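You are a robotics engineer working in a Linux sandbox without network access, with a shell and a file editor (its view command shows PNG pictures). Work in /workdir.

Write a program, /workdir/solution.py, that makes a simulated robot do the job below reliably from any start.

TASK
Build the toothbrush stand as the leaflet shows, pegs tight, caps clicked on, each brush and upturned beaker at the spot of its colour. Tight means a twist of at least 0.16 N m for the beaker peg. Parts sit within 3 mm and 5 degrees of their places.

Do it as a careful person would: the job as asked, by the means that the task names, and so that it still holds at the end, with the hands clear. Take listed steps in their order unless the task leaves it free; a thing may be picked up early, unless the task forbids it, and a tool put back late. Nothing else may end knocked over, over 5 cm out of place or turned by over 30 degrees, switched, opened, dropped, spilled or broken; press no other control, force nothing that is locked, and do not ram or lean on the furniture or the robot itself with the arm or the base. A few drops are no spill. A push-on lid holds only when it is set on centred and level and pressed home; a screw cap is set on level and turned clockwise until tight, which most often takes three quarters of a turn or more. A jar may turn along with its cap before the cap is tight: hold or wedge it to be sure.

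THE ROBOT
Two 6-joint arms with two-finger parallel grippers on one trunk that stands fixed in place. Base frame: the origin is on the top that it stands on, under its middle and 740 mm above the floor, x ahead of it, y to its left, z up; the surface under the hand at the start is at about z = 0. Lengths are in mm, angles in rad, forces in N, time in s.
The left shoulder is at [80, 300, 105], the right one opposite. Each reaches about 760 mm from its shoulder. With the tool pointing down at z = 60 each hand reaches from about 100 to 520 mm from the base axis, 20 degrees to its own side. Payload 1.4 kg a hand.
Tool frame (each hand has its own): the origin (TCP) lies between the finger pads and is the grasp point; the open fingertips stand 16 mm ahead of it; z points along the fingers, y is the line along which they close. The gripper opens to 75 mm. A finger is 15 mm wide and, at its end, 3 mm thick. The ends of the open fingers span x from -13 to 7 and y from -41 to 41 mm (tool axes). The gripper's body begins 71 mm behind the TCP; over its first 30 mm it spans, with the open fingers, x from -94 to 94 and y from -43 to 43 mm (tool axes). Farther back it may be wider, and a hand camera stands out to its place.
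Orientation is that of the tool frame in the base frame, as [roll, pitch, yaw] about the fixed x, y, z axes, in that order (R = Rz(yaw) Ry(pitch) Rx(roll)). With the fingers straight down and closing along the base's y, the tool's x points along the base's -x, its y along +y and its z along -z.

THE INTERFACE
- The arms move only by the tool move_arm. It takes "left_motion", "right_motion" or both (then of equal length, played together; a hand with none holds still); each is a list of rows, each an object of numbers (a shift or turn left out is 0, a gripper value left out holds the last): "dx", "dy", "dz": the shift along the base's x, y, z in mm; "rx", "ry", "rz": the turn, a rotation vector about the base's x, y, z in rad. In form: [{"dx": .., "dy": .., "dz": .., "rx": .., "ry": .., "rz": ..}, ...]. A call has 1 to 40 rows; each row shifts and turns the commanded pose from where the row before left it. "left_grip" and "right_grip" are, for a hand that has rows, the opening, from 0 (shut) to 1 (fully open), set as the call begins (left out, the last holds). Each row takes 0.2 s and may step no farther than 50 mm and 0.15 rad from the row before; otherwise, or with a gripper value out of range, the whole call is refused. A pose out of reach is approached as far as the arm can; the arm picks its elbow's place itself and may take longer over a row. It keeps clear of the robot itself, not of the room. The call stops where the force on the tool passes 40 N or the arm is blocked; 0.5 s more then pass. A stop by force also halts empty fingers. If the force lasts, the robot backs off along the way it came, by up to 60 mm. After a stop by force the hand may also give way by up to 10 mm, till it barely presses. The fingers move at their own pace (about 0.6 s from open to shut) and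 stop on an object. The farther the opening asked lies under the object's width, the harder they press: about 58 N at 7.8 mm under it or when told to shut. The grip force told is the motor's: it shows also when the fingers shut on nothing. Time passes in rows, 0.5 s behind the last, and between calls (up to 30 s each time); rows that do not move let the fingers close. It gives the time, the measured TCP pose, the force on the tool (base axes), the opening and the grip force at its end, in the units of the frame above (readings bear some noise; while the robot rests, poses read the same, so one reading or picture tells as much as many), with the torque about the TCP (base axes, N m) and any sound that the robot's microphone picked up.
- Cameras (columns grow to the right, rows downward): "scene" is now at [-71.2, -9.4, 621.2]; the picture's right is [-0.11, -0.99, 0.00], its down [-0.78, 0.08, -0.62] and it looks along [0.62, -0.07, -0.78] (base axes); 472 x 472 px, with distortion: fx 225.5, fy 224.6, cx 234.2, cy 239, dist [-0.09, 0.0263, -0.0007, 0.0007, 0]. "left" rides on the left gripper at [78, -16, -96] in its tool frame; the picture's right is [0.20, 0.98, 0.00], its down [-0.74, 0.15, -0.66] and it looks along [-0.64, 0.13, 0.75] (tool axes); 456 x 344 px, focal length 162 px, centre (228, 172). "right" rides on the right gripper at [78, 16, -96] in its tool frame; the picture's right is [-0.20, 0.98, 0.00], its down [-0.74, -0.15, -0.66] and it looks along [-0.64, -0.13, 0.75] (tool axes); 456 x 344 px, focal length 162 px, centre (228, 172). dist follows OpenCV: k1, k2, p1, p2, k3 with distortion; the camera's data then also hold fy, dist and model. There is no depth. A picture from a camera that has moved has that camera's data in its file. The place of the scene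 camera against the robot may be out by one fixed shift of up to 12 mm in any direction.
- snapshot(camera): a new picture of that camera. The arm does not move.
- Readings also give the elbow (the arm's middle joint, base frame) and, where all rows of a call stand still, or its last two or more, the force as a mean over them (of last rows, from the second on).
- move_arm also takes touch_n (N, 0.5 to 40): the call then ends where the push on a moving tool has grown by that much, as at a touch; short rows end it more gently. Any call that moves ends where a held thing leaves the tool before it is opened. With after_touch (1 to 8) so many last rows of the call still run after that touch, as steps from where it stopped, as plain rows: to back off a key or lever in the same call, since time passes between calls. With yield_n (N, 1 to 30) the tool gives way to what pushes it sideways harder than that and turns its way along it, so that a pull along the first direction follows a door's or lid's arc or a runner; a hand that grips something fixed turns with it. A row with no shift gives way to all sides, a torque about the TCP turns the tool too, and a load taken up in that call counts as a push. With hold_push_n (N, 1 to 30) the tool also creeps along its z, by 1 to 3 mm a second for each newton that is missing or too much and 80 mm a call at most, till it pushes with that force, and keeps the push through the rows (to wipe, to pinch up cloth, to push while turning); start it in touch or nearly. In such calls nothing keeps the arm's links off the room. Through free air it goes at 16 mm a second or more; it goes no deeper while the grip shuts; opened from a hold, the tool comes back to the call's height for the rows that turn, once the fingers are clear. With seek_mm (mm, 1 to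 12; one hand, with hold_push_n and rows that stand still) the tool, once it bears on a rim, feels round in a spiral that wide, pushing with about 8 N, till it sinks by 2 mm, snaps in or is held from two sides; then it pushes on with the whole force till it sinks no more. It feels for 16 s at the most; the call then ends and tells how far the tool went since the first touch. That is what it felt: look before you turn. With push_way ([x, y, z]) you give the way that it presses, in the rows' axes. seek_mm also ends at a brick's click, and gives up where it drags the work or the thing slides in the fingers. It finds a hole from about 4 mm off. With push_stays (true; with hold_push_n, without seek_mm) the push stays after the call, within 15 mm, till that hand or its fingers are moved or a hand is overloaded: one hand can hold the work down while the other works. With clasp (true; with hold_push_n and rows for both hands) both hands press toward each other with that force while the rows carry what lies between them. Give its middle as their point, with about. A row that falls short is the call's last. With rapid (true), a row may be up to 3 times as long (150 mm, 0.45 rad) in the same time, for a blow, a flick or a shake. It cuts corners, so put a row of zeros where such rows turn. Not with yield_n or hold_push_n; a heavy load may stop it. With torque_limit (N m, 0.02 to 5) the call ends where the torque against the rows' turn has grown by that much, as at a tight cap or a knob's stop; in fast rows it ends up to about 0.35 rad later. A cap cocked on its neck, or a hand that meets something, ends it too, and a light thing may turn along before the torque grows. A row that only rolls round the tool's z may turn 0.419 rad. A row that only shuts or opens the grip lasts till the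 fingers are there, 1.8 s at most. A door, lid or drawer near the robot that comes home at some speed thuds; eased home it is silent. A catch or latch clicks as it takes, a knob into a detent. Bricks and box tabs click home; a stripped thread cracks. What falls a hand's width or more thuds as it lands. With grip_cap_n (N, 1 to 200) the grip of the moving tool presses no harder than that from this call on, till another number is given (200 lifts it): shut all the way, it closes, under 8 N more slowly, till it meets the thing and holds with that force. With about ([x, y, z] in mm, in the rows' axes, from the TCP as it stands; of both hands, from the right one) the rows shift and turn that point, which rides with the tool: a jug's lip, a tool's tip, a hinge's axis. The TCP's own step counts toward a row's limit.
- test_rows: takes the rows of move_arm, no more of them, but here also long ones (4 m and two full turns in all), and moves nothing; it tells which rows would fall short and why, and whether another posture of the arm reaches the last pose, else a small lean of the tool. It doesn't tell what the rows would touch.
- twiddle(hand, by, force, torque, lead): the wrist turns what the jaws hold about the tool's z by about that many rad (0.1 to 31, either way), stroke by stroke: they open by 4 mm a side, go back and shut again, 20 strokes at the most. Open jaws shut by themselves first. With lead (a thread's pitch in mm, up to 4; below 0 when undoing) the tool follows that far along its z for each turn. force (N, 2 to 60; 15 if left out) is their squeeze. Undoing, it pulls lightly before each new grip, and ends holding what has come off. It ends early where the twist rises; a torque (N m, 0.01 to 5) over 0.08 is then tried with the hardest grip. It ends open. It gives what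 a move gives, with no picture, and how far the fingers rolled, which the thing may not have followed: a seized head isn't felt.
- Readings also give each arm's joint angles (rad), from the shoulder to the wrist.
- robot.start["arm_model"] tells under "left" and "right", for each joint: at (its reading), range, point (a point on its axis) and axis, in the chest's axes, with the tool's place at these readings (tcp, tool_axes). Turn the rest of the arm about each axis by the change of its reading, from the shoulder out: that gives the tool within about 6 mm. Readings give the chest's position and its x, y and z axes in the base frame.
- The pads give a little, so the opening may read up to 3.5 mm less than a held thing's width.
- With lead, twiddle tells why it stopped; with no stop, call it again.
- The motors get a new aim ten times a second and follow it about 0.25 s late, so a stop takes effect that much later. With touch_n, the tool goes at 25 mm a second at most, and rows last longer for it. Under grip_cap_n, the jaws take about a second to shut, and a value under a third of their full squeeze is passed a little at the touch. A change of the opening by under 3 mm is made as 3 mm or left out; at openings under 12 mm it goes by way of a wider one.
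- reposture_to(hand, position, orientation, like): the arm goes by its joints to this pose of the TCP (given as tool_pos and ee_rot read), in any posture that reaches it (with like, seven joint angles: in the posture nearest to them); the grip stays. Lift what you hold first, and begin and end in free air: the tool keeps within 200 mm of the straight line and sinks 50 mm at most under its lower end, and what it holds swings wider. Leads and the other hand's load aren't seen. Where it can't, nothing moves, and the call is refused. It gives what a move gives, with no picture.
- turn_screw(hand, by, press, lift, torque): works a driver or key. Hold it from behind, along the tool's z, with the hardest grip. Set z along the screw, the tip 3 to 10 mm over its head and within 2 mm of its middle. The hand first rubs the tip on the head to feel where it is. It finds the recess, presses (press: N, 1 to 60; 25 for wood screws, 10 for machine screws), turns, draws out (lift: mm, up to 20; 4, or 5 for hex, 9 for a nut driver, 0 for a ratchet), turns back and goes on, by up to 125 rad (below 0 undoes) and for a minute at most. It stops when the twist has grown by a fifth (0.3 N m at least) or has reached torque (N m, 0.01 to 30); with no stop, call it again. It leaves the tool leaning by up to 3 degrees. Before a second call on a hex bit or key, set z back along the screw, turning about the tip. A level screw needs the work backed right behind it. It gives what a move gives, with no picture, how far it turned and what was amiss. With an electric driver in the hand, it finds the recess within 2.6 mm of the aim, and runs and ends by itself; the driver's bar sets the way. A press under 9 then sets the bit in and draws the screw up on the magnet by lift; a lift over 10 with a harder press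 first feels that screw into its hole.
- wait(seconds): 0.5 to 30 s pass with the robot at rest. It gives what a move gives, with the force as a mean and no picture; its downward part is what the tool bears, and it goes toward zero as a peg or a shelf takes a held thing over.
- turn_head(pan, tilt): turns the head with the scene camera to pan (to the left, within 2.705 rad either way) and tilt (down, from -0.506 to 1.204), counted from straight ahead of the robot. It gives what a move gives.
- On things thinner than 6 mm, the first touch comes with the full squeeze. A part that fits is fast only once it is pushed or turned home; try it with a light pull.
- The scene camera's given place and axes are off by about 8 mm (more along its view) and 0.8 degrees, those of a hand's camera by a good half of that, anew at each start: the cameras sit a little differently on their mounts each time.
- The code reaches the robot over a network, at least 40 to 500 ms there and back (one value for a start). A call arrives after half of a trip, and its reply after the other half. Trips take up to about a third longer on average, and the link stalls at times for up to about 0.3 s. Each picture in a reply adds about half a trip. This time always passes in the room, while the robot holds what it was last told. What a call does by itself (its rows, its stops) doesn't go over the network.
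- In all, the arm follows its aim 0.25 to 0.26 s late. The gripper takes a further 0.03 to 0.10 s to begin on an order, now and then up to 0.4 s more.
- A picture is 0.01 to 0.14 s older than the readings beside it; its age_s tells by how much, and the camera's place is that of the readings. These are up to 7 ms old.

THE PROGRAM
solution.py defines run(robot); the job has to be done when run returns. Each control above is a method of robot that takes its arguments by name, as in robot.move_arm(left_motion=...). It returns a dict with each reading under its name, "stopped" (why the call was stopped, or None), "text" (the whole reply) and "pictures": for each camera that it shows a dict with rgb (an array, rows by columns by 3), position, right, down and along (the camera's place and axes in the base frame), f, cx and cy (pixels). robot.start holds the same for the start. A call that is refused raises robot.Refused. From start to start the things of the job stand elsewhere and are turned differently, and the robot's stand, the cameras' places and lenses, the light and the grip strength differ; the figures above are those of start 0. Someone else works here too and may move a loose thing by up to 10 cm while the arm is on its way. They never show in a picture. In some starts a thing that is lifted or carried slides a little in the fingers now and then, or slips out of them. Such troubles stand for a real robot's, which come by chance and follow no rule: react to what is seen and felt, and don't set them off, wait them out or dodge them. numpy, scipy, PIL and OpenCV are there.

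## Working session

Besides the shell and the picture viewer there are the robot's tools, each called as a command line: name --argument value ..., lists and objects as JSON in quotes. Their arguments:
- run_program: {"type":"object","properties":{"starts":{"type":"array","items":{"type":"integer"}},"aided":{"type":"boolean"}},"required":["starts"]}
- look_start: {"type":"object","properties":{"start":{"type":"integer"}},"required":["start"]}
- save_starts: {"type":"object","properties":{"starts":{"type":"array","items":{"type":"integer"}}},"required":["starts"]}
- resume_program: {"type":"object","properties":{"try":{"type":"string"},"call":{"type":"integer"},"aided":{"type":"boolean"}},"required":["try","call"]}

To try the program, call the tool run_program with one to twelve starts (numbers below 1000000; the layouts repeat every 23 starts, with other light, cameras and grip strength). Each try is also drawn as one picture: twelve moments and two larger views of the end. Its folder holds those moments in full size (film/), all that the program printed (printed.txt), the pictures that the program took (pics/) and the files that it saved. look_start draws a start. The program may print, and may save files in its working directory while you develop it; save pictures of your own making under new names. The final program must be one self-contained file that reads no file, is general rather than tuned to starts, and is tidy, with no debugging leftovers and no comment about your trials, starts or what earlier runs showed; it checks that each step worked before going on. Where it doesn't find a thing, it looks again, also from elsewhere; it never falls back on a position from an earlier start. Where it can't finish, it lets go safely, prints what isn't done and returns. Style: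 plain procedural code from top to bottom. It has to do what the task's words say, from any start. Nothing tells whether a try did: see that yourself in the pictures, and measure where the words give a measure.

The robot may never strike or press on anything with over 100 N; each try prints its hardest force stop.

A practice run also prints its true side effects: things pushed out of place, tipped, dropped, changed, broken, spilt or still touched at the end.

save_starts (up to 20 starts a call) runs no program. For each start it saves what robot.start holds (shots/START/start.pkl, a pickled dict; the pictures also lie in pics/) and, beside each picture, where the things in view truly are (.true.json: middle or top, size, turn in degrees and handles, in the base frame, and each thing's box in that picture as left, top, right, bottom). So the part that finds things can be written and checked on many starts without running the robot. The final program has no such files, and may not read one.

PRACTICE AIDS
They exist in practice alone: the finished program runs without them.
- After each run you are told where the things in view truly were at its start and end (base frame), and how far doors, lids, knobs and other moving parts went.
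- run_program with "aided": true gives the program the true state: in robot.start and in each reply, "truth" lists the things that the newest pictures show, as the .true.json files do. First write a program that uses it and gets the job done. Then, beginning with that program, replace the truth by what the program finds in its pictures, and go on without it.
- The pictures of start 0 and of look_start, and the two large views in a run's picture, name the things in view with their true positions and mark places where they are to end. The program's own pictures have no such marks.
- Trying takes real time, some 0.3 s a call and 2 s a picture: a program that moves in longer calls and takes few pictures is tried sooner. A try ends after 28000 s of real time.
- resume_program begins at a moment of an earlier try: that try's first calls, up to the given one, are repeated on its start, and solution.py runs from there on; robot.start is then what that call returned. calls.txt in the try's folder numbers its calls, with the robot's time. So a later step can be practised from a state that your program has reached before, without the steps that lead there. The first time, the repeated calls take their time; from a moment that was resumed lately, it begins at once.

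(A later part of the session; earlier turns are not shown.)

View /workdir/runs/032_start103/film.png

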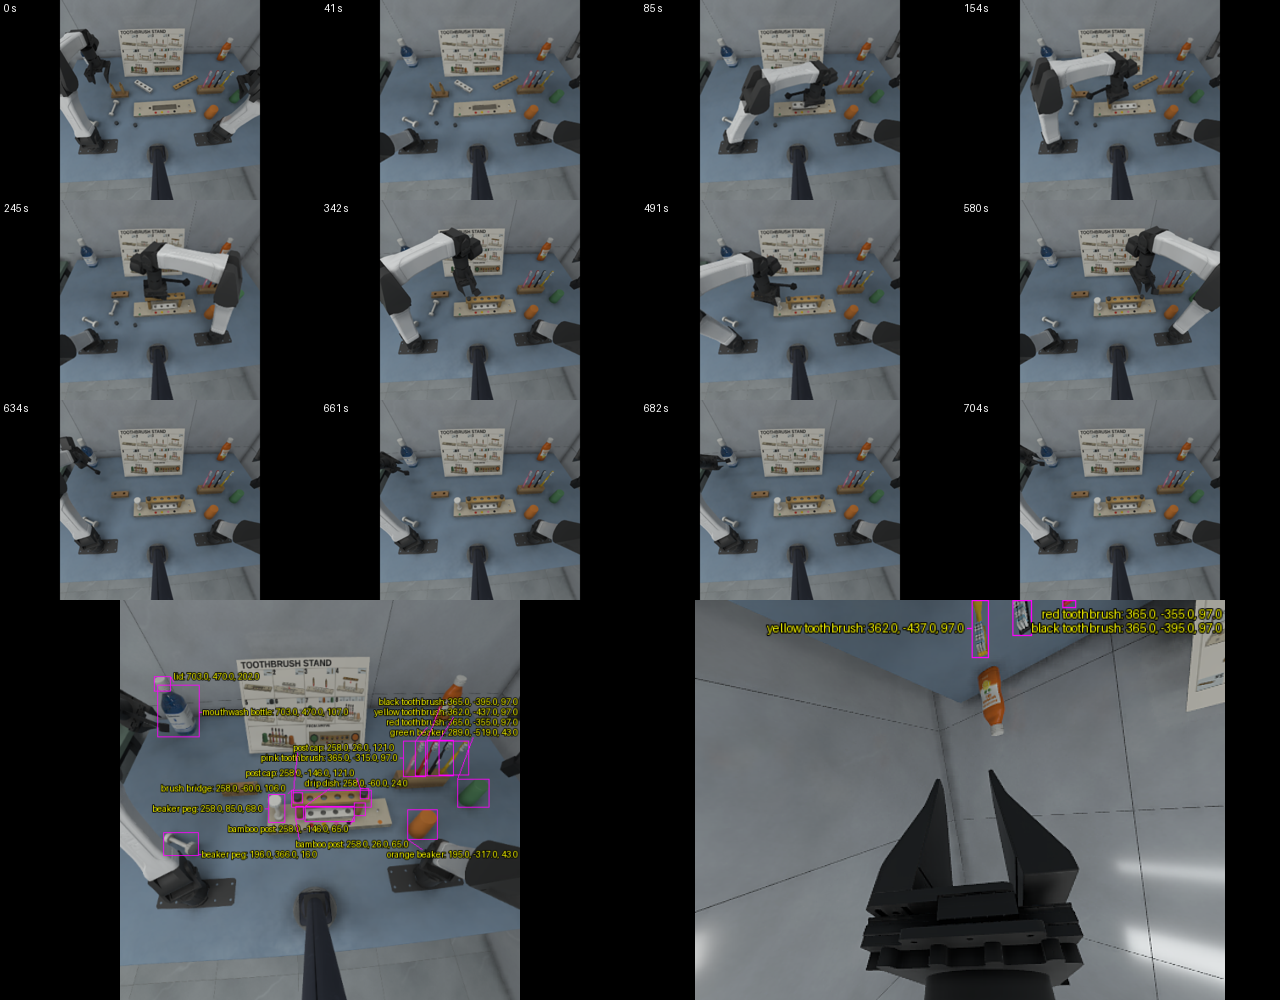

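```bash
cd /workdir; cat src/y_setup.py; cat src/e_vision.py
```

```text
def set_up(robot):
    start = robot.start
    world.robot = robot
    square = np.array([(-18, -17, 90), (18, -17, 90), (18, 17, 90), (-18, 17, 90)])
    mast = [cone(0, 0, 0, 45, 108, 104), box(0, 0, 45, 100, 76, 66), loft(square, square + [-210, 0, 610])]
    world.fixed.append(Bag(name="mast", paint="dark", solids=mast, pose=shift(), holder=None))
    for side, sign in (("left", -1), ("right", 1)):
        tool, shoulder = pose_in(start, side), shift(60, -300 * sign, 105)
        mount, joints = inv(tool) @ given_pose(start["pictures"][side]), solve(shoulder, tool)
        offsets, sags = [0.01, 0.015, 0.025, 0.045, 0.02, 0.045], [0, 0.001, 0.002, 0.005, 0.01, 0]
        pedestal = Bag(name="pedestal", paint="dark", pose=shift(*shoulder[:2, 3]), holder=None,
                       solids=[box(0, 0, 0, 8, 84, 206), cone(0, 0, 8, 145, 96, 110)])
        world.fixed.append(pedestal)
        world.arms.append(Bag(
            side=side, sign=sign, shoulder=shoulder, pedestal=pedestal, given_mount=mount, command=tool,
            joints=joints, aim=joints, rest=joints, parked=True, watching=False, lag=np.outer([-1, 1], FRICTION),
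            gap=start[side + "_finger_gap"], held=None, reply=start, clicked=False,
            errors=np.r_[np.zeros(6), 0, 0.001, 0.003, 0.005, 0.02, 0, np.zeros(6)],
            slot=add_unknowns(np.r_[offsets, sags, WANDER]),
            base=add_frame(shoulder @ turn(Y, -0.013), [9, 4, 4, 0.008, 0.01, 0.005]),
            mount=add_frame(mount, [4.5, 4.5, 5, 0.008, 0.008, 0.008])))
    world.scene = add_frame(np.eye(4), [10, 10, 12, 0.02, 0.02, 0.02])
    for name, paint in INVENTORY:
        kind = KINDS[name]
        world.things.append(add_frame(None, [0] * 6, name=name, paint=paint, kind=kind, solids=kind.solids,
                                      points=kind.points, coarse=kind.coarse, vague=kind.vague,
                                      loose=bool(kind.holds) or name == "foot", holder=None, handled=False, engaged=False,
                                      place=None, support=None, sighting=None, tries=0, missed=[], failed=[], stops=[], haunts=[],
                                      joint=JOINTS[FIXTURES[name][0] if name in FIXTURES else "table"]))


# ---------------------------------------------------------------- pictures

def view_of(camera, picture):
    """A picture with its lens, its colours against those of the table, and the robot as it then stood."""
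    arm = next((arm for arm in world.arms if arm.side == camera), None)
    rgb = np.asarray(picture["rgb"], np.float32)
    view = Bag(arm=arm, given=given_pose(picture), rgb=rgb, light=(rgb / 255) ** 2.2, maps={},
               focal=np.array([picture["f"], picture.get("fy", picture["f"])]),
               middle=np.array([picture["cx"], picture["cy"]]) - 0.5, lens=np.array(picture.get("dist", [0.0] * 5)))
    if arm:
        note_joints(arm, solve(arm.shoulder, view.given @ inv(arm.given_mount)))
    view.joints = {arm.side: arm.joints for arm in world.arms}
    view.hands = {arm.side: Bag(name="hand", paint="dark", solids=hand_solids(arm.gap), gap=arm.gap, holder=arm,
                                pose=np.eye(4), slot=None, coarse=3, vague=0, loose=False) for arm in world.arms}
    logs = np.log(rgb + 4)
    colours = np.dstack([logs[..., 0] - logs[..., 2], logs[..., 1] - (logs[..., 0] + logs[..., 2]) / 2, logs.mean(2)])
    lit = colours[:150 if arm else None:2, ::2].reshape(-1, 3)
    lit = lit[lit[:, 2] > np.median(lit[:, 2]) - 0.6]
    bluest = lit[:, 0] < np.percentile(lit[:, 0], 8) + 0.08
    table, before = np.median(lit[bluest], 0), world.table_colours.get(camera)
    if before is not None and table[0] > before[0] + 0.06:
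        table = before
    world.table_colours[camera] = table
    view.colours = colours - table
    return view


def given_pose(picture):
    axes = Rotation.from_matrix(np.c_[picture["right"], picture["down"], picture["along"]])
    return pose_of(axes.as_matrix(), np.array(picture["position"], float))


def likeness(view, paint):
    """How much each pixel looks like a paint, from 0 to 1."""
    if paint not in view.maps:
        low, high = np.array(PAINTS[paint], np.float32).T
        outside = np.maximum(np.maximum(low - view.colours, view.colours - high), 0) / np.float32([0.05, 0.04, 0.13])
        view.maps[paint] = np.exp(-0.5 * (outside ** 2).sum(2))
    return view.maps[paint]


def distort(view, flat):
    k1, k2, p1, p2, k3 = view.lens
    if not k1:
        return flat
    square = np.minimum((flat ** 2).sum(-1, keepdims=True), 4)
    return (flat * (1 + square * (k1 + square * (k2 + square * k3)))
            + 2 * flat[..., :1] * flat[..., 1:] * [p1, p2] + (square + 2 * flat ** 2) * [p2, p1])


def pixels_of(view, points):
    return distort(view, points[..., :2] / np.maximum(points[..., 2:], 1)) * view.focal + view.middle


def rays_of(view, pixels):
    flat = wanted = (pixels - view.middle) / view.focal
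    for _ in range(6):
        flat = flat + wanted - distort(view, flat)
    return np.concatenate([flat, np.ones_like(flat[..., :1])], -1)


def lookup(image, pixels):
    return cv2.remap(image, pixels.astype(np.float32), None, cv2.INTER_LINEAR, borderMode=cv2.BORDER_REPLICATE)


def stage(view):
    """All known solids and the balls of the arms, in the camera's frame."""
    to_eye = inv(eye_of(view)[0])
    things = [thing for thing in world.things + world.fixed if thing.pose is not None]
    things += [view.hands[view.arm.side]] if view.arm else []
    tools = {arm.side: true_frames(arm, view.joints[arm.side])[6] for arm in world.arms}
    poses = [to_eye @ (tools[thing.holder.side] @ thing.pose if thing.holder else thing.pose) for thing in things]
    balls = [robot_balls(arm, view.joints[arm.side],
                         np.zeros((0, 4)) if arm is view.arm else hand_balls(arm, view.hands[arm.side].gap))
             for arm in world.arms]
    return Bag(things=list(zip(things, poses)), centres=carry(to_eye, np.concatenate([b[0] for b in balls])),
               radii=np.concatenate([b[1] for b in balls]))


def first_hits(things, rays):
    """For rays from the camera: the depth of the first solid they meet, and the number of its thing."""
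    depths, owners, ways = np.full(len(rays), np.inf), np.full(len(rays), -1), unit(rays)
    for number, (thing, pose) in enumerate(things):
        for solid in thing.solids:
            if solid.role == "mark":
                continue
            centre = carry(pose, solid.centre)
            along = ways @ centre
            near = np.flatnonzero((centre @ centre - along ** 2 < solid.radius ** 2) & (along > -solid.radius))
            if len(near):
                normals = solid.normals @ pose[:3, :3].T
                rates = rays[near] @ normals.T + 1e-12
                reach = (solid.offsets + normals @ pose[:3, 3]) / rates
                entry, leave = np.where(rates < 0, reach, -np.inf).max(1), np.where(rates > 0, reach, np.inf).min(1)
                hit = (entry < leave) & (entry > 0) & (entry < depths[near])
                depths[near[hit]], owners[near[hit]] = entry[hit], number
    return depths, owners


def behind_arms(scenery, points):
    ways = unit(points)
    along = ways @ scenery.centres.T
    crossed = (scenery.centres ** 2).sum(1) - along ** 2 < (scenery.radii + 3) ** 2
    return (crossed & (along > 0) & (along < norm(points, axis=1)[:, None])).any(1)


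def solid_edges(view, solid, pose):
    """Points on the outline and the creases of a solid: each with a neighbour along the edge and one on the face."""
    eye = -pose[:3, 3] @ pose[:3, :3]
    front = solid.normals @ eye > solid.offsets
    one, other = front[solid.edges[:, 2]], front[solid.edges[:, 3]]
    chosen = (one != other) | (one & other & solid.sharp & (solid.role == "body"))
    edges, crease = solid.edges[chosen], (one & other)[chosen]
    if not len(edges):
        return np.zeros((0, 10))
    starts, ends = solid.corners[edges[:, 0]], solid.corners[edges[:, 1]]
    lengths = norm(unit(starts - eye) - unit(ends - eye), axis=1) * view.focal[0] + 1e-9
    count = int(np.clip(lengths.sum() / 2.5, 16, 200))
    stations = (np.arange(count) + 0.5) * lengths.sum() / count
    k = np.searchsorted(np.cumsum(lengths), stations)
    share = ((np.cumsum(lengths)[k] - stations) / lengths[k])[:, None]
    points = starts[k] * share + ends[k] * (1 - share)
    faces = np.where(front[edges[k, 3]], edges[k, 3], edges[k, 2])
    return np.c_[points, points + 0.01 * unit(ends - starts)[k], points + 0.01 * unit(solid.middles[faces] - points),
                 crease[k]]


def visible_edges(view, scenery, thing, pose):
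    """The edges of a thing that the camera can see, with normals that point away from its paint."""
    solids = [solid for solid in thing.solids if solid.role != "blind"]
    found = [solid_edges(view, solid, pose) for solid in solids]
    mark, faint = np.repeat([(solid.role == "mark", solid.faint) for solid in solids], [len(rows) for rows in found], 0).T
    found = np.concatenate(found)
    crease, seen = found[:, 9] > 0, carry(pose, found[:, :9].reshape(-1, 3, 3))
    pixels, along, inward = np.moveaxis(pixels_of(view, seen), 1, 0)
    normals = unit((along - pixels)[:, ::-1] * [1, -1])
    normals *= (np.sign(((pixels - inward) * normals).sum(1)) * np.where(mark, -1, 1))[:, None]
    seen, size = seen[:, 0], np.array(view.rgb.shape[1::-1])
    k = np.flatnonzero((seen[:, 2] > 15) & (pixels > 3).all(1) & (pixels < size - 4).all(1))
    things = [(thing, pose)] + [entry for entry in scenery.things if entry[0] is not thing]
    beside = [rays_of(view, pixels[k] + side * normals[k]) for side in (2, -2)]
    depths, owners = (hits.reshape(3, -1) for hits in first_hits(things, np.concatenate([seen[k] / seen[k, 2:]] + beside)))
    alike = np.array([other.paint == thing.paint for other, _ in things] + [False])[owners[1]]
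    hidden = (depths[0] < seen[k, 2] - 1) | ((depths[1:] < seen[k, 2] - 3) & (owners[1:] > 0)).any(0)
    k = k[~hidden & ~(alike & ~crease[k] & ~mark[k]) & ~behind_arms(scenery, seen[k])]
    return Bag(points=found[k, :3], pixels=pixels[k], normals=normals[k], crease=crease[k], telling=~(crease | faint)[k],
               share=len(k) / max(len(found), 1))


def edge_slopes(view, edges, pose):
    """How far each edge moves along its normal, in pixels, with each component of a twist of the thing."""
    seen = carry(pose, edges.points)
    across = edges.normals * view.focal / seen[:, 2:]
    pull = np.c_[across, -(across * seen[:, :2]).sum(1) / seen[:, 2]] @ pose[:3, :3]
    return np.c_[pull, np.cross(edges.points, pull)]


def match_edges(view, paint, edges, reach):
    """How far along each normal the picture has an edge with the paint behind it, and whether it has one."""
    steps = np.arange(-reach - 3, reach + 3.1, 0.5)
    line = edges.pixels[:, None] + steps[:, None] * edges.normals[:, None]
    sideways = (edges.normals[:, ::-1] * [0.7, -0.7])[:, None]
    light = sum(lookup(view.light, line + k * sideways) for k in (-1, 0, 1)) / 3
    painted = lookup(likeness(view, paint), line)
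    change = norm(np.gradient(light, axis=1), axis=2)
    contrast = norm(np.gradient(light ** 0.45, axis=1), axis=2)
    inner = slice(6, -6)
    peaks = (contrast[:, inner] >= contrast[:, 5:-7]) & (contrast[:, inner] >= contrast[:, 7:-5])
    before, after = np.max([painted[:, k:k - 12] for k in (0, 2, 4)], 0), painted[:, 10:-2]
    scores = peaks * np.minimum(contrast[:, inner], 0.05) * before * np.where(edges.crease[:, None], 1, 1 - 0.7 * after)
    best = (scores * np.exp(-0.5 * (steps[inner] / reach) ** 2)).argmax(1)
    rows = np.arange(len(best))
    window = change[rows[:, None], best[:, None] + np.arange(3, 10)]
    window = np.maximum(window - 0.3 * window.max(1, keepdims=True), 1e-9)
    return steps[best + 6] + window @ np.arange(-1.5, 1.6, 0.5) / window.sum(1), scores[rows, best] > 0.005


def rough_fit(view, scenery, thing, pose, root):
    """Draws poses from what is known and keeps closing in on those that best enclose the thing's paint."""
    mean, spread = np.zeros(6), 1.3 * np.eye(6)
    for _ in range(7):
        edges = visible_edges(view, scenery, thing, pose @ twist(root @ mean))
        k = np.flatnonzero(~edges.crease)
        if len(k) < 8:
            break
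        reach = np.sqrt(((edge_slopes(view, edges, pose) @ root @ spread) ** 2).sum(1).mean())
        if reach < 1:
            break
        k, blur = k[::1 + len(k) // 90], np.clip(reach / 2, 1, 5)
        painted = cv2.GaussianBlur(likeness(view, thing.paint), (0, 0), blur)
        draws = mean + RANDOM.normal(size=(300, 6)) @ spread.T
        pixels = pixels_of(view, carry(pose @ twist(draws @ root.T), edges.points[k]))
        step = (blur + 0.5) * edges.normals[k]
        scores = (lookup(painted, pixels - step) - lookup(painted, pixels + step)).mean(1) - 0.002 * (draws ** 2).sum(1)
        best = draws[np.argsort(-scores)[:30]]
        mean, spread = best.mean(0), np.linalg.cholesky(np.cov(best.T) + 0.1 * spread @ spread.T)
    return mean


def vagueness(thing, pose):
    """The covariance of what one picture cannot tell.

    That is how far off a thing is, above all if seen end on, how it leans toward the camera, and how it is turned.
    """
    middle = thing.solids[0].centre
    ray = middle + pose[:3, 3] @ pose[:3, :3]
    across = np.cross(unit(ray), [0, 0, 1])
    root = np.c_[np.r_[ray / np.clip(2 * norm(across), 0.2, 1), 0, 0, 0], np.r_[np.cross(middle, across), across]]
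    root = with_spin(root, 0.7 + 4 * abs(across[Y])) * thing.vague
    return root @ root.T


def fit(view, scenery, thing, pose, root):
    """Fits a thing's edges to the picture, from a pose before the camera and the root of its covariance."""
    guess = rough_fit(view, scenery, thing, pose, root)
    for reach in (4, 3, 2, 1.5):
        fitted = pose @ twist(root @ guess)
        edges = visible_edges(view, scenery, thing, fitted)
        if edges.telling.sum() < 8:
            return None
        offsets, found = match_edges(view, thing.paint, edges, reach)
        slopes = edge_slopes(view, edges, fitted)
        noise, rates, start = max(reach / 5, 0.35) * np.where(edges.crease, 1.5, 1), slopes @ root, guess
        misses = offsets
        for scale in (4, 2, 1, 1):
            trust = found / noise ** 2 / (1 + (misses / noise / scale) ** 2)
            guess = np.linalg.solve(rates.T * trust @ rates + np.eye(6), rates.T * trust @ (offsets + rates @ start))
            misses = offsets - rates @ (guess - start)
    good = found & (np.abs(misses) < 0.8)
    information = slopes.T * trust @ slopes + 1e-6 * np.eye(6) / MODEL_ERROR ** 2
    alone = np.linalg.solve(information, slopes.T * trust @ offsets)
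    model_error = np.diag((thing.coarse + 2 * (not view.arm)) * MODEL_ERROR) ** 2 + vagueness(thing, fitted)
    weight = np.linalg.cholesky(inv(inv(information) + model_error)).T
    return Bag(pose=fitted, weight=weight, rest=alone, quality=good[edges.telling].mean(), count=good[~edges.crease].sum(),
               share=edges.share, surprise=norm(guess), best=pose @ twist(root @ guess), edges=edges, offsets=offsets, found=found)
```

```bash
cd /workdir; cat > /tmp/e1.py <<'EOF'
import sys; sys.path.insert(0,'/workdir/dev')
from ed import sub
sub('b_parts','''("rack", "wood"), ("holder", "wood"), ("post", "wood"),
             ("post", "wood"), ("brush", "red"), ("brush", "yellow"), ("brush", "pink"), ("brush", "dark"),
             ("bridge", "wood"), ("dish", "white"),''','''("rack", "wood"), ("bridge", "wood"), ("holder", "wood"),
             ("post", "wood"), ("post", "wood"), ("brush", "red"), ("brush", "yellow"), ("brush", "pink"),
             ("brush", "dark"), ("dish", "white"),''')
sub('y_setup','''place=None, support=None, sighting=None, tries=0, missed=[], failed=[], stops=[], haunts=[],
''','''place=None, support=None, sighting=None, confirmed=False, tries=0,
                                      missed=[], failed=[], stops=[], haunts=[],
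''')
sub('f_find','''    absorb_sighting(thing, view, sighting)
    return True
''','''    absorb_sighting(thing, view, sighting)
    thing.confirmed |= bool(view.arm)
    return True
''')
sub('f_find','''    absorb_sighting(thing, view, thing.sighting)
    return True''','''    absorb_sighting(thing, view, thing.sighting)
    thing.confirmed = bool(view.arm)
    return True''')
sub('e_vision','''slot=None, coarse=3, vague=0, loose=False) for arm in world.arms}''','''slot=None, coarse=3, vague=0, loose=False, confirmed=True) for arm in world.arms}''')
sub('i_survey','''    poses = [pose for pose in poses if near is None or norm(carry(pose, thing.points.mean(0)) - near) < 140]
''','''    poses = [pose for pose in poses if (near is None or norm(middle_of(thing, pose) - near) < 140)
             and (view.arm or all(norm(middle_of(thing, pose) - mirage) > 50 for mirage in world.mirages))]
''')
sub('i_survey','''    """Takes a thing off the map; the search for it begins near a point."""
''','''    """Takes a thing off the map, with all that it carries; the search for it begins near a point."""
    for rider in riders(thing):
        lose(rider, near)
''')
s=open('/workdir/src/i_survey.py').read()
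a=s.index('def likely_places');b=s.index('def rise')
s=s[:a]+'''def likely_places(thing):
    """Points worth a look, with their worth: over the fixture that a thing starts in, else table not yet seen bare."""
    if thing.name in FIXTURES and not thing.handled:
        name, holes, depth = FIXTURES[thing.name]
        fixture, heights = named(name)[0], depth + np.array([0.4, 1]) * thing.points[:, 2].max()
        if fixture.pose is not None:
            return carry(fixture.pose, [(x, 0, z) for x in holes for z in heights]), np.ones(2 * len(holes))
    world.unseen = world.unseen[np.min([distances(world.unseen + [0, 0, 5], other) for other in obstacles()], 0) > 15]
    if len(world.unseen) < 5:
        world.unseen = table_points()
    return world.unseen, np.exp(-(norm(world.unseen - world.interest, axis=1) / 400) ** 2)


def search(thing):
    """Takes one look for a missing thing with a hand's camera, and one with the scene camera."""
    points, worth = likely_places(thing)
    options = [(arm, joints) for arm in world.arms
               for joints in lookouts(arm, RANDOM.choice(points, 50, p=worth / worth.sum()), 300)[:40]]
    options.sort(key=lambda option: -worth @ in_view(*option, points)
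                 / (1500 + travel(option[1], option[0].joints) + RANDOM.uniform(0, 600)))
    arm = look_from(options)
    if arm:
        world.unseen = world.unseen[~in_view(arm, arm.joints, world.unseen)]
    study(snap("scene"))


def explore():
    """Looks round until every thing is found. What a hand's camera does not bear out was a mirage.

    If the search drags on, the fixtures and the mirages are called into doubt.
    """
    for count in range(1, 41):
        missing = [thing for thing in world.things if thing.pose is None]
        unsure = [thing for thing in world.things
                  if thing.pose is not None and not thing.confirmed and thing.name not in ("foot", "leaflet")]
        if not missing + unsure:
            return
        print("  explore", [t.name for t in unsure], [t.name for t in missing])  # dev
        if not unsure:
            search(missing[RANDOM.integers(len(missing))])
        elif not look_closely(unsure[0]):
            print("mirage", unsure[0].name, middle_of(unsure[0]).round())  # dev
            world.mirages.append(middle_of(unsure[0]))
            lose(unsure[0], world.mirages[-1])
        if count % 12 == 0:
            world.mirages = []
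            for name, _, _ in FIXTURES.values():
                named(name)[0].confirmed = False
    raise Setback("could not find: " + ", ".join(thing.name for thing in missing + unsure))


'''+s[b:]
s=s.replace("    explore(world.things)\n","")
open('/workdir/src/i_survey.py','w').write(s)
sub('k_steps','explore(world.things)','explore()')
sub('j_grasp','''    look_closely(tasks[0][0])
    raise''','''    for thing, _ in tasks:
        thing.confirmed = thing.engaged
    raise''')
EOF
python /tmp/e1.py; cat src/d_filter.py; sed -n 1,30p src/g_plan.py; grep -h -A2 "^move peg" runs/03*/log.txt | grep look | grep -o "peg!\?[0-9]*/" | sort | uniq -c
```

```text
# ---------------------------------------------------------------- what is known, and how well

world = Bag(robot=None, arms=[], things=[], fixed=[], frames=[], scene=None, covariance=np.zeros((0, 0)),
            table_colours={}, table=np.zeros((0, 2)), unseen=None, interest=None, spots=0)


def named(name):
    return [thing for thing in world.things if thing.name == name]


def add_unknowns(deviations):
    first = len(world.covariance)
    world.covariance = np.pad(world.covariance, (0, len(deviations)))
    slot = slice(first, first + len(deviations))
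    world.covariance[slot, slot] = np.diag(np.square(deviations))
    return slot


def add_frame(pose, deviations, **more):
    frame = Bag(pose=pose, slot=add_unknowns(deviations), **more)
    world.frames.append(frame)
    return frame


def believe(frame, pose, root, support=None):
    """Starts a frame afresh at a pose, with the root of its covariance in its own axes, and maybe on a support."""
    frame.pose, frame.support = pose, support
    world.covariance[frame.slot], world.covariance[:, frame.slot] = 0, 0
    if support:
        link = adjoint(inv(pose) @ support.pose)
        world.covariance[frame.slot] = link @ world.covariance[support.slot]
        world.covariance[:, frame.slot] = world.covariance[:, support.slot] @ link.T
    world.covariance[frame.slot, frame.slot] += root @ root.T


def doubt_of(pose, sideways, upward, tilt, yaw, about=(0, 0, 0)):
    """The root of a covariance that is given in the parent's axes, about a point of the thing."""
    pivot = shift(*carry(pose, about))
    return adjoint(inv(pose) @ pivot) * [sideways, sideways, upward, tilt, tilt, yaw]


def with_spin(root, deviation):
    """Adds doubt about a thing's turn round its own z."""
    return np.c_[root, [0, 0, 0, 0, 0, deviation]]


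def riders(support):
    return [thing for thing in world.things if thing.support is support and thing.pose is not None]


def loosen(thing, root):
    """Allows for an unseen shift of a thing, along with all that stands on it."""
    spread = np.zeros((len(world.covariance), root.shape[1]))
    for part in [thing] + riders(thing):
        spread[part.slot] = adjoint(inv(part.pose) @ thing.pose) @ root
    world.covariance += spread @ spread.T


def let_wander(arm, travel):
    """The part of the joints' error that no model explains fades as they travel."""
    slot, kept = slice(arm.slot.start + 12, arm.slot.stop), 0.95 * np.exp(-2 * travel)
    arm.errors = arm.errors * np.repeat([1, 1, kept], 6)
    world.covariance[slot] *= kept
    world.covariance[:, slot] *= kept
    world.covariance[slot, slot] += np.diag(WANDER ** 2 * (1 - kept ** 2))


def attach(pose, slopes, frame):
    """Goes on from a pose to a frame fixed to it. The slopes tell how each unknown twists the result."""
    pose, slopes = pose @ frame.pose, slopes.copy()
    if frame.slot:
        slopes[:, frame.slot] += adjoint(pose)
    return pose, slopes


def tool_with_slopes(arm, joints):
    _, slopes = attach(np.eye(4), np.zeros((6, len(world.covariance))), arm.base)
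    frames = true_frames(arm, joints)
    screws = np.stack([adjoint(frames[k])[:, 3 + AXES[k]] for k in range(6)], 1)
    slopes[:, arm.slot] = np.c_[screws, screws * weights(joints), screws]
    return frames[6], slopes


def eye_of(view):
    if view.arm:
        return attach(*tool_with_slopes(view.arm, view.joints[view.arm.side]), view.arm.mount)
    return attach(view.given, np.zeros((6, len(world.covariance))), world.scene)


def place_of(thing, view):
    if thing.holder:
        return attach(*tool_with_slopes(thing.holder, view.joints[thing.holder.side]), thing)
    return attach(np.eye(4), np.zeros((6, len(world.covariance))), thing)


def expected(thing, view):
    """The thing's pose before the camera, and how each unknown twists it in its own axes."""
    (eye, eye_slopes), (place, slopes) = eye_of(view), place_of(thing, view)
    return inv(eye) @ place, adjoint(inv(place)) @ (slopes - eye_slopes)


def absorb(measure):
    """An iterated Kalman update. measure() gives the misfit and its slopes, both scaled by the noise."""
    frames = [frame for frame in world.frames if frame.pose is not None]
    poses, errors = np.array([frame.pose for frame in frames]), [arm.errors for arm in world.arms]
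    step = np.zeros(len(world.covariance))
    for _ in range(3):
        misfit, slopes = measure()
        cross = world.covariance @ slopes.T
        gain = cross @ inv(slopes @ cross + np.eye(len(misfit)))
        step = gain @ (slopes @ step - misfit)
        for frame, pose in zip(frames, poses @ twist([step[frame.slot] for frame in frames])):
            frame.pose = pose
        for arm, before in zip(world.arms, errors):
            arm.errors = before + step[arm.slot]
    world.covariance -= gain @ cross.T
    world.covariance = (world.covariance + world.covariance.T) / 2


def absorb_sighting(thing, view, sighting):
    def measure():
        pose, slopes = expected(thing, view)
        return sighting.weight @ (untwist(inv(sighting.pose) @ pose) - sighting.rest), sighting.weight @ slopes
    absorb(measure)


# ---------------------------------------------------------------- keeping clear

LEVERS = np.array([400, 400, 350, 230, 170, 110])
SIGHT = 40.0
PADDING = {"pedestal": 20, "mast": 5}
NOTHING = np.zeros((0, 4))


def other_arm(arm):
    return next(other for other in world.arms if other is not arm)


def distances(points, thing):
    """How far points are at least from a thing."""
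    local = (points - thing.pose[:3, 3]) @ thing.pose[:3, :3]
    return np.min([(local @ solid.normals.T - solid.offsets).max(1) for solid in thing.solids if solid.role != "mark"], 0)


def obstacles():
    """The things that stand about, and the room over a fixture whose parts have not all been seen yet."""
    things = [thing for thing in world.things + world.fixed if thing.pose is not None and not thing.holder]
    for name, (holder, holes, depth) in FIXTURES.items():
        fixture = named(holder)[0]
        if fixture.pose is not None and any(thing.pose is None and not thing.handled for thing in named(name)):
            height = depth + KINDS[name].points[:, 2].max()
            things.append(Bag(name="room", pose=fixture.pose, solids=[box(0, 0, 0, height, 2 * holes[-1] + 30, 40)]))
    return things

      1 peg!4/
      2 peg!5/
      3 peg10/
      2 peg6/
     14 peg7/
     20 peg8/
     38 peg9/
```

```bash
cd /workdir; python - <<'EOF'
import sys; sys.path.insert(0,'/workdir/dev')
from ed import sub
sub('d_filter','unseen=None, interest=None, spots=0)','unseen=None, interest=None, mirages=[], spots=0)')
EOF
grep -H "slipped out" runs/*/log.txt runs/*/printed.txt | cut -c1-120 | sort -u | head -30; grep -H "^moved\|#[0-9]*moved" runs/0[23]*/log.txt | cut -c1-140 | head -40; ls runs | wc -l; python dev/build.py limit=1 setbacks=15 report
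```

```text
runs/018_start5/log.txt:Setback: the peg slipped out of the fingers
runs/018_start5/printed.txt:Setback: the peg slipped out of the fingers
runs/026_start2/log.txt:Setback: the peg slipped out of the fingers
runs/026_start2/printed.txt:Setback: the peg slipped out of the fingers
runs/028_start9/log.txt:Setback: the peg slipped out of the fingers
runs/028_start9/printed.txt:Setback: the peg slipped out of the fingers
runs/029_start60/log.txt:Setback: the bridge slipped out of the fingers
runs/029_start60/printed.txt:Setback: the bridge slipped out of the fingers
runs/032_start105/log.txt:Setback: the peg slipped out of the fingers
runs/032_start105/printed.txt:Setback: the peg slipped out of the fingers
runs/026_start2/log.txt:#190moved peg [306. 262.  17.] [241. 187.  16.]
runs/026_start4/log.txt:#12moved peg [271. 410.  16.] [270. 405.  16.]
runs/026_start6/log.txt:#179moved foot [255. -61.  12.] [253. -61.  11.]
runs/026_start6/log.txt:#193moved peg [163. 373.  17.] [167. 371.  16.]
runs/026_start6/log.txt:#295moved peg [166. 370.  17.] [229. 360.  16.]
runs/028_start18/log.txt:#329moved peg [ 149. -110.   48.] [ 149. -111.   47.]
runs/028_start9/log.txt:#589moved brush [  32. -113.   94.] [  31. -111.   95.]
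runs/029_start40/log.txt:#113moved bridge [ 458. -368.    6.] [ 393. -388.    6.]
runs/029_start46/log.txt:#154moved peg [167. 351.  16.] [167. 349.  16.]
runs/029_start46/log.txt:#256moved peg [167. 348.  17.] [133. 260.  17.]
runs/029_start50/log.txt:#12moved peg [279. 408.  16.] [278. 401.  16.]
runs/029_start50/log.txt:#269moved peg [275. 404.  18.] [275. 398.  16.]
runs/029_start50/log.txt:#354moved beaker [ 252. -440.   41.] [ 252. -442.   41.]
runs/029_start50/log.txt:#391moved beaker [ 284. -359.   26.] [ 272. -346.   41.]
runs/029_start50/log.txt:#548moved brush [ 261. -118.  107.] [ 259. -116.  107.]
runs/029_start59/log.txt:#102moved bridge [ 382. -116.    6.] [403. -34.   6.]
runs/029_start59/log.txt:#196moved peg [150. -51.  47.] [150. -52.  47.]
runs/029_start60/log.txt:#39moved dish [431. -14.  10.] [421. -80.   9.]
runs/029_start62/log.txt:#225moved foot [ 248. -110.   11.] [ 247. -110.   11.]
runs/032_start101/log.txt:#64moved foot [209. 203.  11.] [210. 205.  11.]
runs/032_start102/log.txt:#453moved brush [258. -88. 107.] [257. -87. 107.]
runs/032_start104/log.txt:#196moved peg [150. -80.  48.] [149. -81.  47.]
runs/032_start105/log.txt:#346moved peg [240. 189.  47.] [238. 187.  47.]
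runs/032_start105/log.txt:#350moved foot [260. -53.  12.] [261. -54.  11.]
runs/032_start106/log.txt:#32moved dish [424. -18.  10.] [374. -40.   9.]
runs/032_start108/log.txt:#176moved foot [ 253. -109.   10.] [ 251. -107.   11.]
42
```

run_program --starts '[101,103,107]'

```text
start 101: the program ran to its end; ended at 170 s after 78 calls; force stops 0; side effects: none; picture: runs/033_start101/film.png
truly, at the start (base frame, mm): drip dish middle [367.0, 149.0, 10.0], turned -22.0 degrees; brush bridge middle [247.0, 7.0, 6.0], turned -171.0 degrees; bamboo post middle [510.0, 329.0, 65.0], turned -135.0 degrees; bamboo post middle [470.0, 289.0, 65.0], turned -135.0 degrees; green beaker middle [-112.0, 25.0, 43.0], turned 156.0 degrees; orange beaker middle [-67.0, 242.0, 43.0], turned -65.0 degrees; red toothbrush middle [78.0, -85.0, 97.0], turned -135.0 degrees; yellow toothbrush middle [21.0, -141.0, 97.0], turned -135.0 degrees; pink toothbrush middle [106.0, -57.0, 97.0], turned -135.0 degrees; black toothbrush middle [49.0, -113.0, 97.0], turned -135.0 degrees; post cap middle [287.0, 467.0, 9.0], turned -41.0 degrees; beaker peg middle [323.0, 548.0, 16.0], turned -85.0 degrees; post cap middle [350.0, 455.0, 9.0], turned 167.0 degrees; beaker peg middle [565.0, 480.0, 16.0], turned 176.0 degrees; leaflet middle [475.0, -62.0, 133.0], turned -138.0 degrees; stand foot middle [211.0, 199.0, 16.0], turned -135.0 degrees
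truly, at the end (base frame, mm): drip dish middle [211.0, 200.0, 24.0], turned 45.0 degrees; brush bridge middle [247.0, 7.0, 6.0], turned -171.0 degrees; bamboo post middle [510.0, 329.0, 65.0], turned -135.0 degrees; bamboo post middle [470.0, 289.0, 65.0], turned -135.0 degrees; green beaker middle [-112.0, 25.0, 43.0], turned 156.0 degrees; orange beaker middle [-67.0, 242.0, 43.0], turned -65.0 degrees; red toothbrush middle [78.0, -85.0, 97.0], turned -135.0 degrees; yellow toothbrush middle [21.0, -141.0, 97.0], turned -135.0 degrees; pink toothbrush middle [106.0, -57.0, 97.0], turned -135.0 degrees; black toothbrush middle [49.0, -113.0, 97.0], turned -135.0 degrees; post cap middle [287.0, 467.0, 9.0], turned -41.0 degrees; beaker peg middle [323.0, 548.0, 16.0], turned -85.0 degrees; post cap middle [350.0, 455.0, 9.0], turned 167.0 degrees; beaker peg middle [565.0, 480.0, 16.0], turned 176.0 degrees; stand foot middle [211.0, 199.0, 16.0], turned -135.0 degrees; shower gel bottle middle [151.0, -490.0, 88.0], turned -130.0 degrees
truly, parts that move: shower gel bottle flip lid turns from 0 (shut) to 150 (open) degrees: -0 at the start, -0 to -0 on the way, -0 at the end
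back 537.0620245597491
moved peg [569. 490.  16.] [561. 485.  16.]
move dish white left tilt -15 cost 7.1 [206. 203.  15.] t=83
placed dish white [0.3 0.4 0. ] 0.005 yaw 0.01 q 0.96 t=169
ABORT
END t=169 cpu=21

start 103: the program ran to its end; ended at 112 s after 60 calls; force stops 0; side effects: none; picture: runs/033_start103/film.png
truly, at the start (base frame, mm): drip dish middle [435.0, 64.0, 10.0], turned -131.0 degrees; brush bridge middle [455.0, -232.0, 6.0], turned 118.0 degrees; bamboo post middle [378.0, 243.0, 65.0], turned -90.0 degrees; bamboo post middle [378.0, 187.0, 65.0], turned -90.0 degrees; green beaker middle [289.0, -519.0, 43.0], turned -87.0 degrees; orange beaker middle [195.0, -317.0, 43.0], turned 24.0 degrees; red toothbrush middle [365.0, -355.0, 97.0], turned -90.0 degrees; yellow toothbrush middle [362.0, -437.0, 97.0], turned -108.0 degrees; pink toothbrush middle [365.0, -315.0, 97.0], turned -90.0 degrees; black toothbrush middle [365.0, -395.0, 97.0], turned -90.0 degrees; post cap middle [164.0, 111.0, 9.0], turned 40.0 degrees; beaker peg middle [276.0, 241.0, 16.0], turned 165.0 degrees; post cap middle [182.0, 217.0, 9.0], turned -112.0 degrees; beaker peg middle [196.0, 366.0, 16.0], turned 64.0 degrees; mouthwash bottle middle [703.0, 470.0, 107.0], turned -95.0 degrees; leaflet middle [634.0, -11.0, 133.0], turned -91.0 degrees
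truly, at the end (base frame, mm): drip dish middle [258.0, -60.0, 24.0], turned 90.0 degrees; brush bridge middle [455.0, -232.0, 6.0], turned 118.0 degrees; green beaker middle [289.0, -519.0, 43.0], turned -87.0 degrees; orange beaker middle [195.0, -317.0, 43.0], turned 24.0 degrees; red toothbrush middle [365.0, -355.0, 97.0], turned -90.0 degrees; yellow toothbrush middle [362.0, -437.0, 97.0], turned -108.0 degrees; pink toothbrush middle [365.0, -315.0, 97.0], turned -90.0 degrees; black toothbrush middle [365.0, -395.0, 97.0], turned -90.0 degrees; post cap middle [164.0, 111.0, 9.0], turned 40.0 degrees; post cap middle [182.0, 217.0, 9.0], turned -112.0 degrees; beaker peg middle [196.0, 366.0, 16.0], turned 64.0 degrees; stand foot middle [258.0, -60.0, 16.0], turned -90.0 degrees; leaflet middle [634.0, -11.0, 133.0], turned -91.0 degrees
back 557.1630978822943
moved peg [190. 371.  16.] [193. 367.  16.]
move dish white left tilt 0 cost 7.3 [257. -60.  14.] t=59
placed dish white [ 0.2 -0.3  0.6] 0.003 yaw 3.14 q 0.97 t=112
ABORT
END t=112 cpu=14

start 107: the program ran to its end; ended at 195 s after 74 calls; force stops 0; side effects: none; picture: runs/033_start107/film.png
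truly, at the start (base frame, mm): drip dish middle [440.0, 222.0, 10.0], turned 122.0 degrees; brush bridge middle [253.0, 20.0, 6.0], turned -6.0 degrees; bamboo post middle [510.0, 329.0, 65.0], turned -135.0 degrees; bamboo post middle [470.0, 289.0, 65.0], turned -135.0 degrees; green beaker middle [-153.0, 21.0, 43.0], turned -87.0 degrees; orange beaker middle [-54.0, 103.0, 43.0], turned 30.0 degrees; red toothbrush middle [78.0, -85.0, 97.0], turned -135.0 degrees; yellow toothbrush middle [21.0, -141.0, 97.0], turned -135.0 degrees; pink toothbrush middle [106.0, -57.0, 97.0], turned -135.0 degrees; black toothbrush middle [49.0, -113.0, 97.0], turned -135.0 degrees; post cap middle [269.0, 397.0, 9.0], turned -65.0 degrees; beaker peg middle [360.0, 496.0, 16.0], turned 87.0 degrees; post cap middle [294.0, 433.0, 9.0], turned 34.0 degrees; beaker peg middle [597.0, 338.0, 16.0], turned -47.0 degrees; stand foot middle [211.0, 199.0, 16.0], turned -135.0 degrees; shower gel bottle middle [151.0, -490.0, 88.0], turned -130.0 degrees
truly, at the end (base frame, mm): drip dish middle [211.0, 200.0, 24.0], turned -135.0 degrees; brush bridge middle [253.0, 20.0, 6.0], turned -6.0 degrees; bamboo post middle [510.0, 329.0, 65.0], turned -135.0 degrees; bamboo post middle [470.0, 289.0, 65.0], turned -135.0 degrees; green beaker middle [-153.0, 21.0, 43.0], turned -87.0 degrees; orange beaker middle [-54.0, 103.0, 43.0], turned 30.0 degrees; red toothbrush middle [78.0, -85.0, 97.0], turned -135.0 degrees; yellow toothbrush middle [21.0, -141.0, 97.0], turned -135.0 degrees; pink toothbrush middle [106.0, -57.0, 97.0], turned -135.0 degrees; black toothbrush middle [49.0, -113.0, 97.0], turned -135.0 degrees; post cap middle [269.0, 397.0, 9.0], turned -65.0 degrees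; beaker peg middle [360.0, 496.0, 16.0], turned 87.0 degrees; post cap middle [294.0, 433.0, 9.0], turned 34.0 degrees; beaker peg middle [597.0, 338.0, 16.0], turned -47.0 degrees; stand foot middle [211.0, 199.0, 16.0], turned -135.0 degrees; shower gel bottle middle [151.0, -490.0, 88.0], turned -130.0 degrees
truly, parts that move: shower gel bottle flip lid turns from 0 (shut) to 150 (open) degrees: -0 at the start, -0 to -0 on the way, -0 at the end
back 550.0885869783017
mirage peg [ 171. -566.   16.]
moved brush [ 76. -87.  94.] [105. -58.  94.]
move dish white left tilt -7 cost 7.5 [209. 197.  15.] t=139
placed dish white [ 0.5  0.3 -0. ] 0.006 yaw -0.00 q 0.96 t=194
ABORT
END t=194 cpu=26
```

```bash
cd /workdir; grep -v "peck\|tip \|held\|entry\|home" runs/033_start107/log.txt | cut -c1-200; grep "  at\|explore" runs/033_start101/log.txt runs/033_start103/log.txt | cut -c1-200
```

```text
#0  look scene foot9/2 leaf10/1 rack8/2 brid9/1 dish8/0 beak9/1 beak7/1 peg6/0
#3  look scene foot9/1 leaf10/1 rack8/1 brid9/0 hold7/2 dish8/0 beak9/1 beak9/2
back 550.0885869783017
#6  look scene foot9/1 leaf10/1 rack8/0 brid9/0 hold7/0 dish8/0 beak9/0 beak9/1 peg7/1
#8  look left foot8/2 brid10/2 hold7/1 post10/0 post9/0 dish9/1
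#10  look left foot8/1 brid9/1 hold9/0 post10/0 dish9/1 peg7/1 cap10/0 cap10/0
#12  look left foot8/0 rack10/3 brid9/0 hold9/0 post10/0 post10/0 dish9/0 peg7/0 cap10/0 cap10/0
#13  look scene foot9/1 leaf10/1 rack7/0 brid9/0 post9/0 post8/1 dish8/0 beak10/0 beak9/1
#16  look right foot8/1 leaf10/0 brid8/2
#18  look right foot9/1 rack10/3 brid9/1
#20  look right foot9/2 brid9/1 dish8/2 beak9/1
#22  look right foot8/2 rack10/0 brid10/0 post9/0 post9/0 dish8/1 beak10/0 cap10/0
#23  look scene foot9/1 leaf9/1 rack8/1 brid8/0 hold10/0 post8/0 post8/0 dish8/0 beak10/0 beak9/1 peg8/0 cap!7/0
== checkpoint 23 t=62 cpu=16
#24  look scene foot9/1 leaf9/1 rack7/1 brid8/0 hold10/0 post8/0 post8/0 dish8/0 beak10/0 beak9/1 peg7/0 cap!6/0
  explore ['beaker', 'peg'] ['brush', 'brush', 'brush', 'brush']
#26  look right beak9/1 beak9/0
  explore ['peg'] ['brush', 'brush', 'brush', 'brush']
mirage peg [ 171. -566.   16.]
  explore [] ['brush', 'brush', 'brush', 'brush', 'peg']
#30  look left foot9/2 rack8/1 brid8/1
#31  look scene foot9/1 leaf9/1 rack8/1 brid9/0 beak9/0 beak9/2 peg8/0
  explore [] ['brush', 'brush', 'brush', 'brush', 'peg']
#34  look right 
#35  look scene foot9/1 leaf10/1 rack7/1 brid9/0 hold10/0 post9/0 post8/0 dish8/0 beak10/0 beak9/1 peg8/1 peg7/0 cap!7/0
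  explore ['peg'] ['brush', 'brush', 'brush', 'brush']
#38  look left leaf10/0 hold9/1 post10/2 post10/0 dish9/1 peg9/2
  explore [] ['brush', 'brush', 'brush', 'brush']
#40  look left foot10/1 rack9/1 brus8/1 beak10/0 beak9/1
#41  look scene foot9/1 leaf10/1 rack7/0 brid9/0 brus!3/1 beak9/0 beak9/1 peg8/0 cap!7/0
  explore [] ['brush', 'brush', 'brush']
#43  look left rack8/1 brid9/1 brus!2/2
#44  look scene foot9/1 leaf10/1 rack7/1 brid9/0 brus!2/1 beak9/0 beak9/2 peg7/0
  explore [] ['brush', 'brush', 'brush']
#46moved brush [ 76. -87.  94.] [105. -58.  94.]
  look left leaf10/1 rack8/1 brid9/0 brus10/0 brus9/1 brus8/1 brus8/0
#47  look scene foot9/1 leaf9/1 rack8/0 brid9/0 post8/0 brus7/1 brus7/1 brus!5/1 brus!5/0 dish7/0 beak9/0 beak9/1 peg8/0 cap!6/0
move dish white left tilt -7 cost 7.5 [209. 197.  15.] t=139
#50    shifted dish [-1.21  3.06 -0.28  0.    0.01  0.  ]
    shifted post [2.08 0.66 1.2  0.01 0.02 0.04]
    shifted bridge [ 1.66  1.87 -0.31 -0.01  0.02 -0.03]
  look left leaf10/1 brid10/1 hold7/1 post9/1 post10/3 dish9/0 peg8/1
#52  look left brid9/2 hold6/1 post9/1 post10/0 dish8/0 peg!7/0
    reach [ 1.4 -1.5  2.7]
    reach [-0.2  0.2 -1.5]
    gap 31.2 55.2
#58  look left brid9/0 hold6/1 post9/2 post10/0 dish8/1 peg9/1
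#60  look left foot9/1 dish8/0
#62  look left foot9/1 dish7/0
#69    shifted foot [-0.25  1.47 -0.01  0.01 -0.    0.01]
  look left foot9/0 dish7/0
#74  look left foot9/2 leaf9/0 brid10/2 dish9/0
placed dish white [ 0.5  0.3 -0. ] 0.006 yaw -0.00 q 0.96 t=194
== checkpoint 74 t=194 cpu=26
ABORT
END t=194 cpu=26
  at foot cream [209.2 196.6  10.5] -135.0
  at leaflet paper [553.3 -14.9 132.2] -136.2
  at rack wood [  62.1 -102.9   25.4] -135.4
  at bridge wood [251.   17.8   5.9] -6.8
  at holder wood [489.3 304.8  10. ] 44.8
  at post wood [468.6 284.7  64.5] -131.0
  at post wood [509.  324.4  63.9] -135.4
  at brush red [ 74.3 -86.9  99.1] -135.4
  at brush yellow [  16.7 -143.    99.4] -135.4
  at brush pink [102.7 -57.3  98.9] -135.4
  at brush dark [  45.9 -114.7   99.3] -135.4
  at dish white [209.2 196.6  23.8] -135.0
  at beaker green [-157.    19.9   41.4] 176.0
  at beaker orange [-58.1 101.7  41.2] 103.6
  at peg white [597.  333.8  16.4] 133.1
  at peg white [361.  494.2  16.3] -93.2
  at cap dark [268.1 394.6   8.4] 29.9
  at cap dark [293.6 430.    8.5] 176.6
runs/033_start101/log.txt:  explore ['beaker', 'peg'] ['post', 'post', 'brush', 'brush']
runs/033_start101/log.txt:  explore ['peg'] ['post', 'post']
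runs/033_start101/log.txt:  at foot cream [205.6 202.5  10.8] -134.8
runs/033_start101/log.txt:  at leaflet paper [462.5 -42.9 132.5] -136.6
runs/033_start101/log.txt:  at rack wood [ 62.4 -98.6  25.2] -134.7
runs/033_start101/log.txt:  at bridge wood [243.   10.2   6.1] -170.5
runs/033_start101/log.txt:  at holder wood [485.4 313.9  10.4] 45.1
runs/033_start101/log.txt:  at post wood [505.1 333.4  64.4] -134.6
runs/033_start101/log.txt:  at post wood [465.7 293.8  64.5] -134.5
runs/033_start101/log.txt:  at brush red [ 73.8 -82.5  99. ] -134.8
runs/033_start101/log.txt:  at brush yellow [  18.6 -139.1   99. ] -134.8
runs/033_start101/log.txt:  at brush pink [102.9 -54.2  98.9] -134.8
runs/033_start101/log.txt:  at brush dark [  46.6 -110.4   99. ] -134.8
runs/033_start101/log.txt:  at dish white [205.5 202.5  24.2] -134.8
runs/033_start101/log.txt:  at beaker green [-116.6   26.    41.4] -87.3
runs/033_start101/log.txt:  at beaker orange [-72.1 244.6  41.3] -10.0
runs/033_start101/log.txt:  at peg white [561.1 485.4  16.2] -3.7
runs/033_start101/log.txt:  at peg white [318.8 554.2  16.3] 95.6
runs/033_start101/log.txt:  at cap dark [281.9 471.9   8.5] -114.5
runs/033_start101/log.txt:  at cap dark [344.3 460.3   8.5] 150.8
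runs/033_start103/log.txt:  explore ['beaker'] ['brush', 'brush', 'brush', 'brush']
runs/033_start103/log.txt:  at foot cream [257.1 -60.5  10.3] -90.0
runs/033_start103/log.txt:  at leaflet paper [621.1 -13.9 132.5] -91.8
runs/033_start103/log.txt:  at rack wood [ 366.1 -374.8   25.5] -90.3
runs/033_start103/log.txt:  at bridge wood [ 454.5 -232.1    5.9] -62.0
runs/033_start103/log.txt:  at holder wood [377.4 215.   10.1] 90.0
runs/033_start103/log.txt:  at post wood [377.6 186.8  64. ] -89.9
runs/033_start103/log.txt:  at post wood [377.8 242.9  64.1] -89.9
runs/033_start103/log.txt:  at brush red [ 362.  -355.4   99.1] -90.1
runs/033_start103/log.txt:  at brush yellow [ 360.  -437.6   99.1] -89.9
runs/033_start103/log.txt:  at brush pink [ 362.2 -315.6   99. ] -89.9
runs/033_start103/log.txt:  at brush dark [ 362.2 -395.    99.2] -89.9
runs/033_start103/log.txt:  at dish white [257.1 -60.5  23.7] 90.0
runs/033_start103/log.txt:  at beaker green [ 288.1 -518.9   41.3] 120.8
runs/033_start103/log.txt:  at beaker orange [ 193.8 -317.4   41.4] 147.2
runs/033_start103/log.txt:  at peg white [275.  241.3  16.5] -15.1
runs/033_start103/log.txt:  at peg white [195.2 366.9  16.3] -116.2
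runs/033_start103/log.txt:  at cap dark [180.8 216.3   8.5] 54.9
runs/033_start103/log.txt:  at cap dark [162.5 110.4   8.5] -80.7
```

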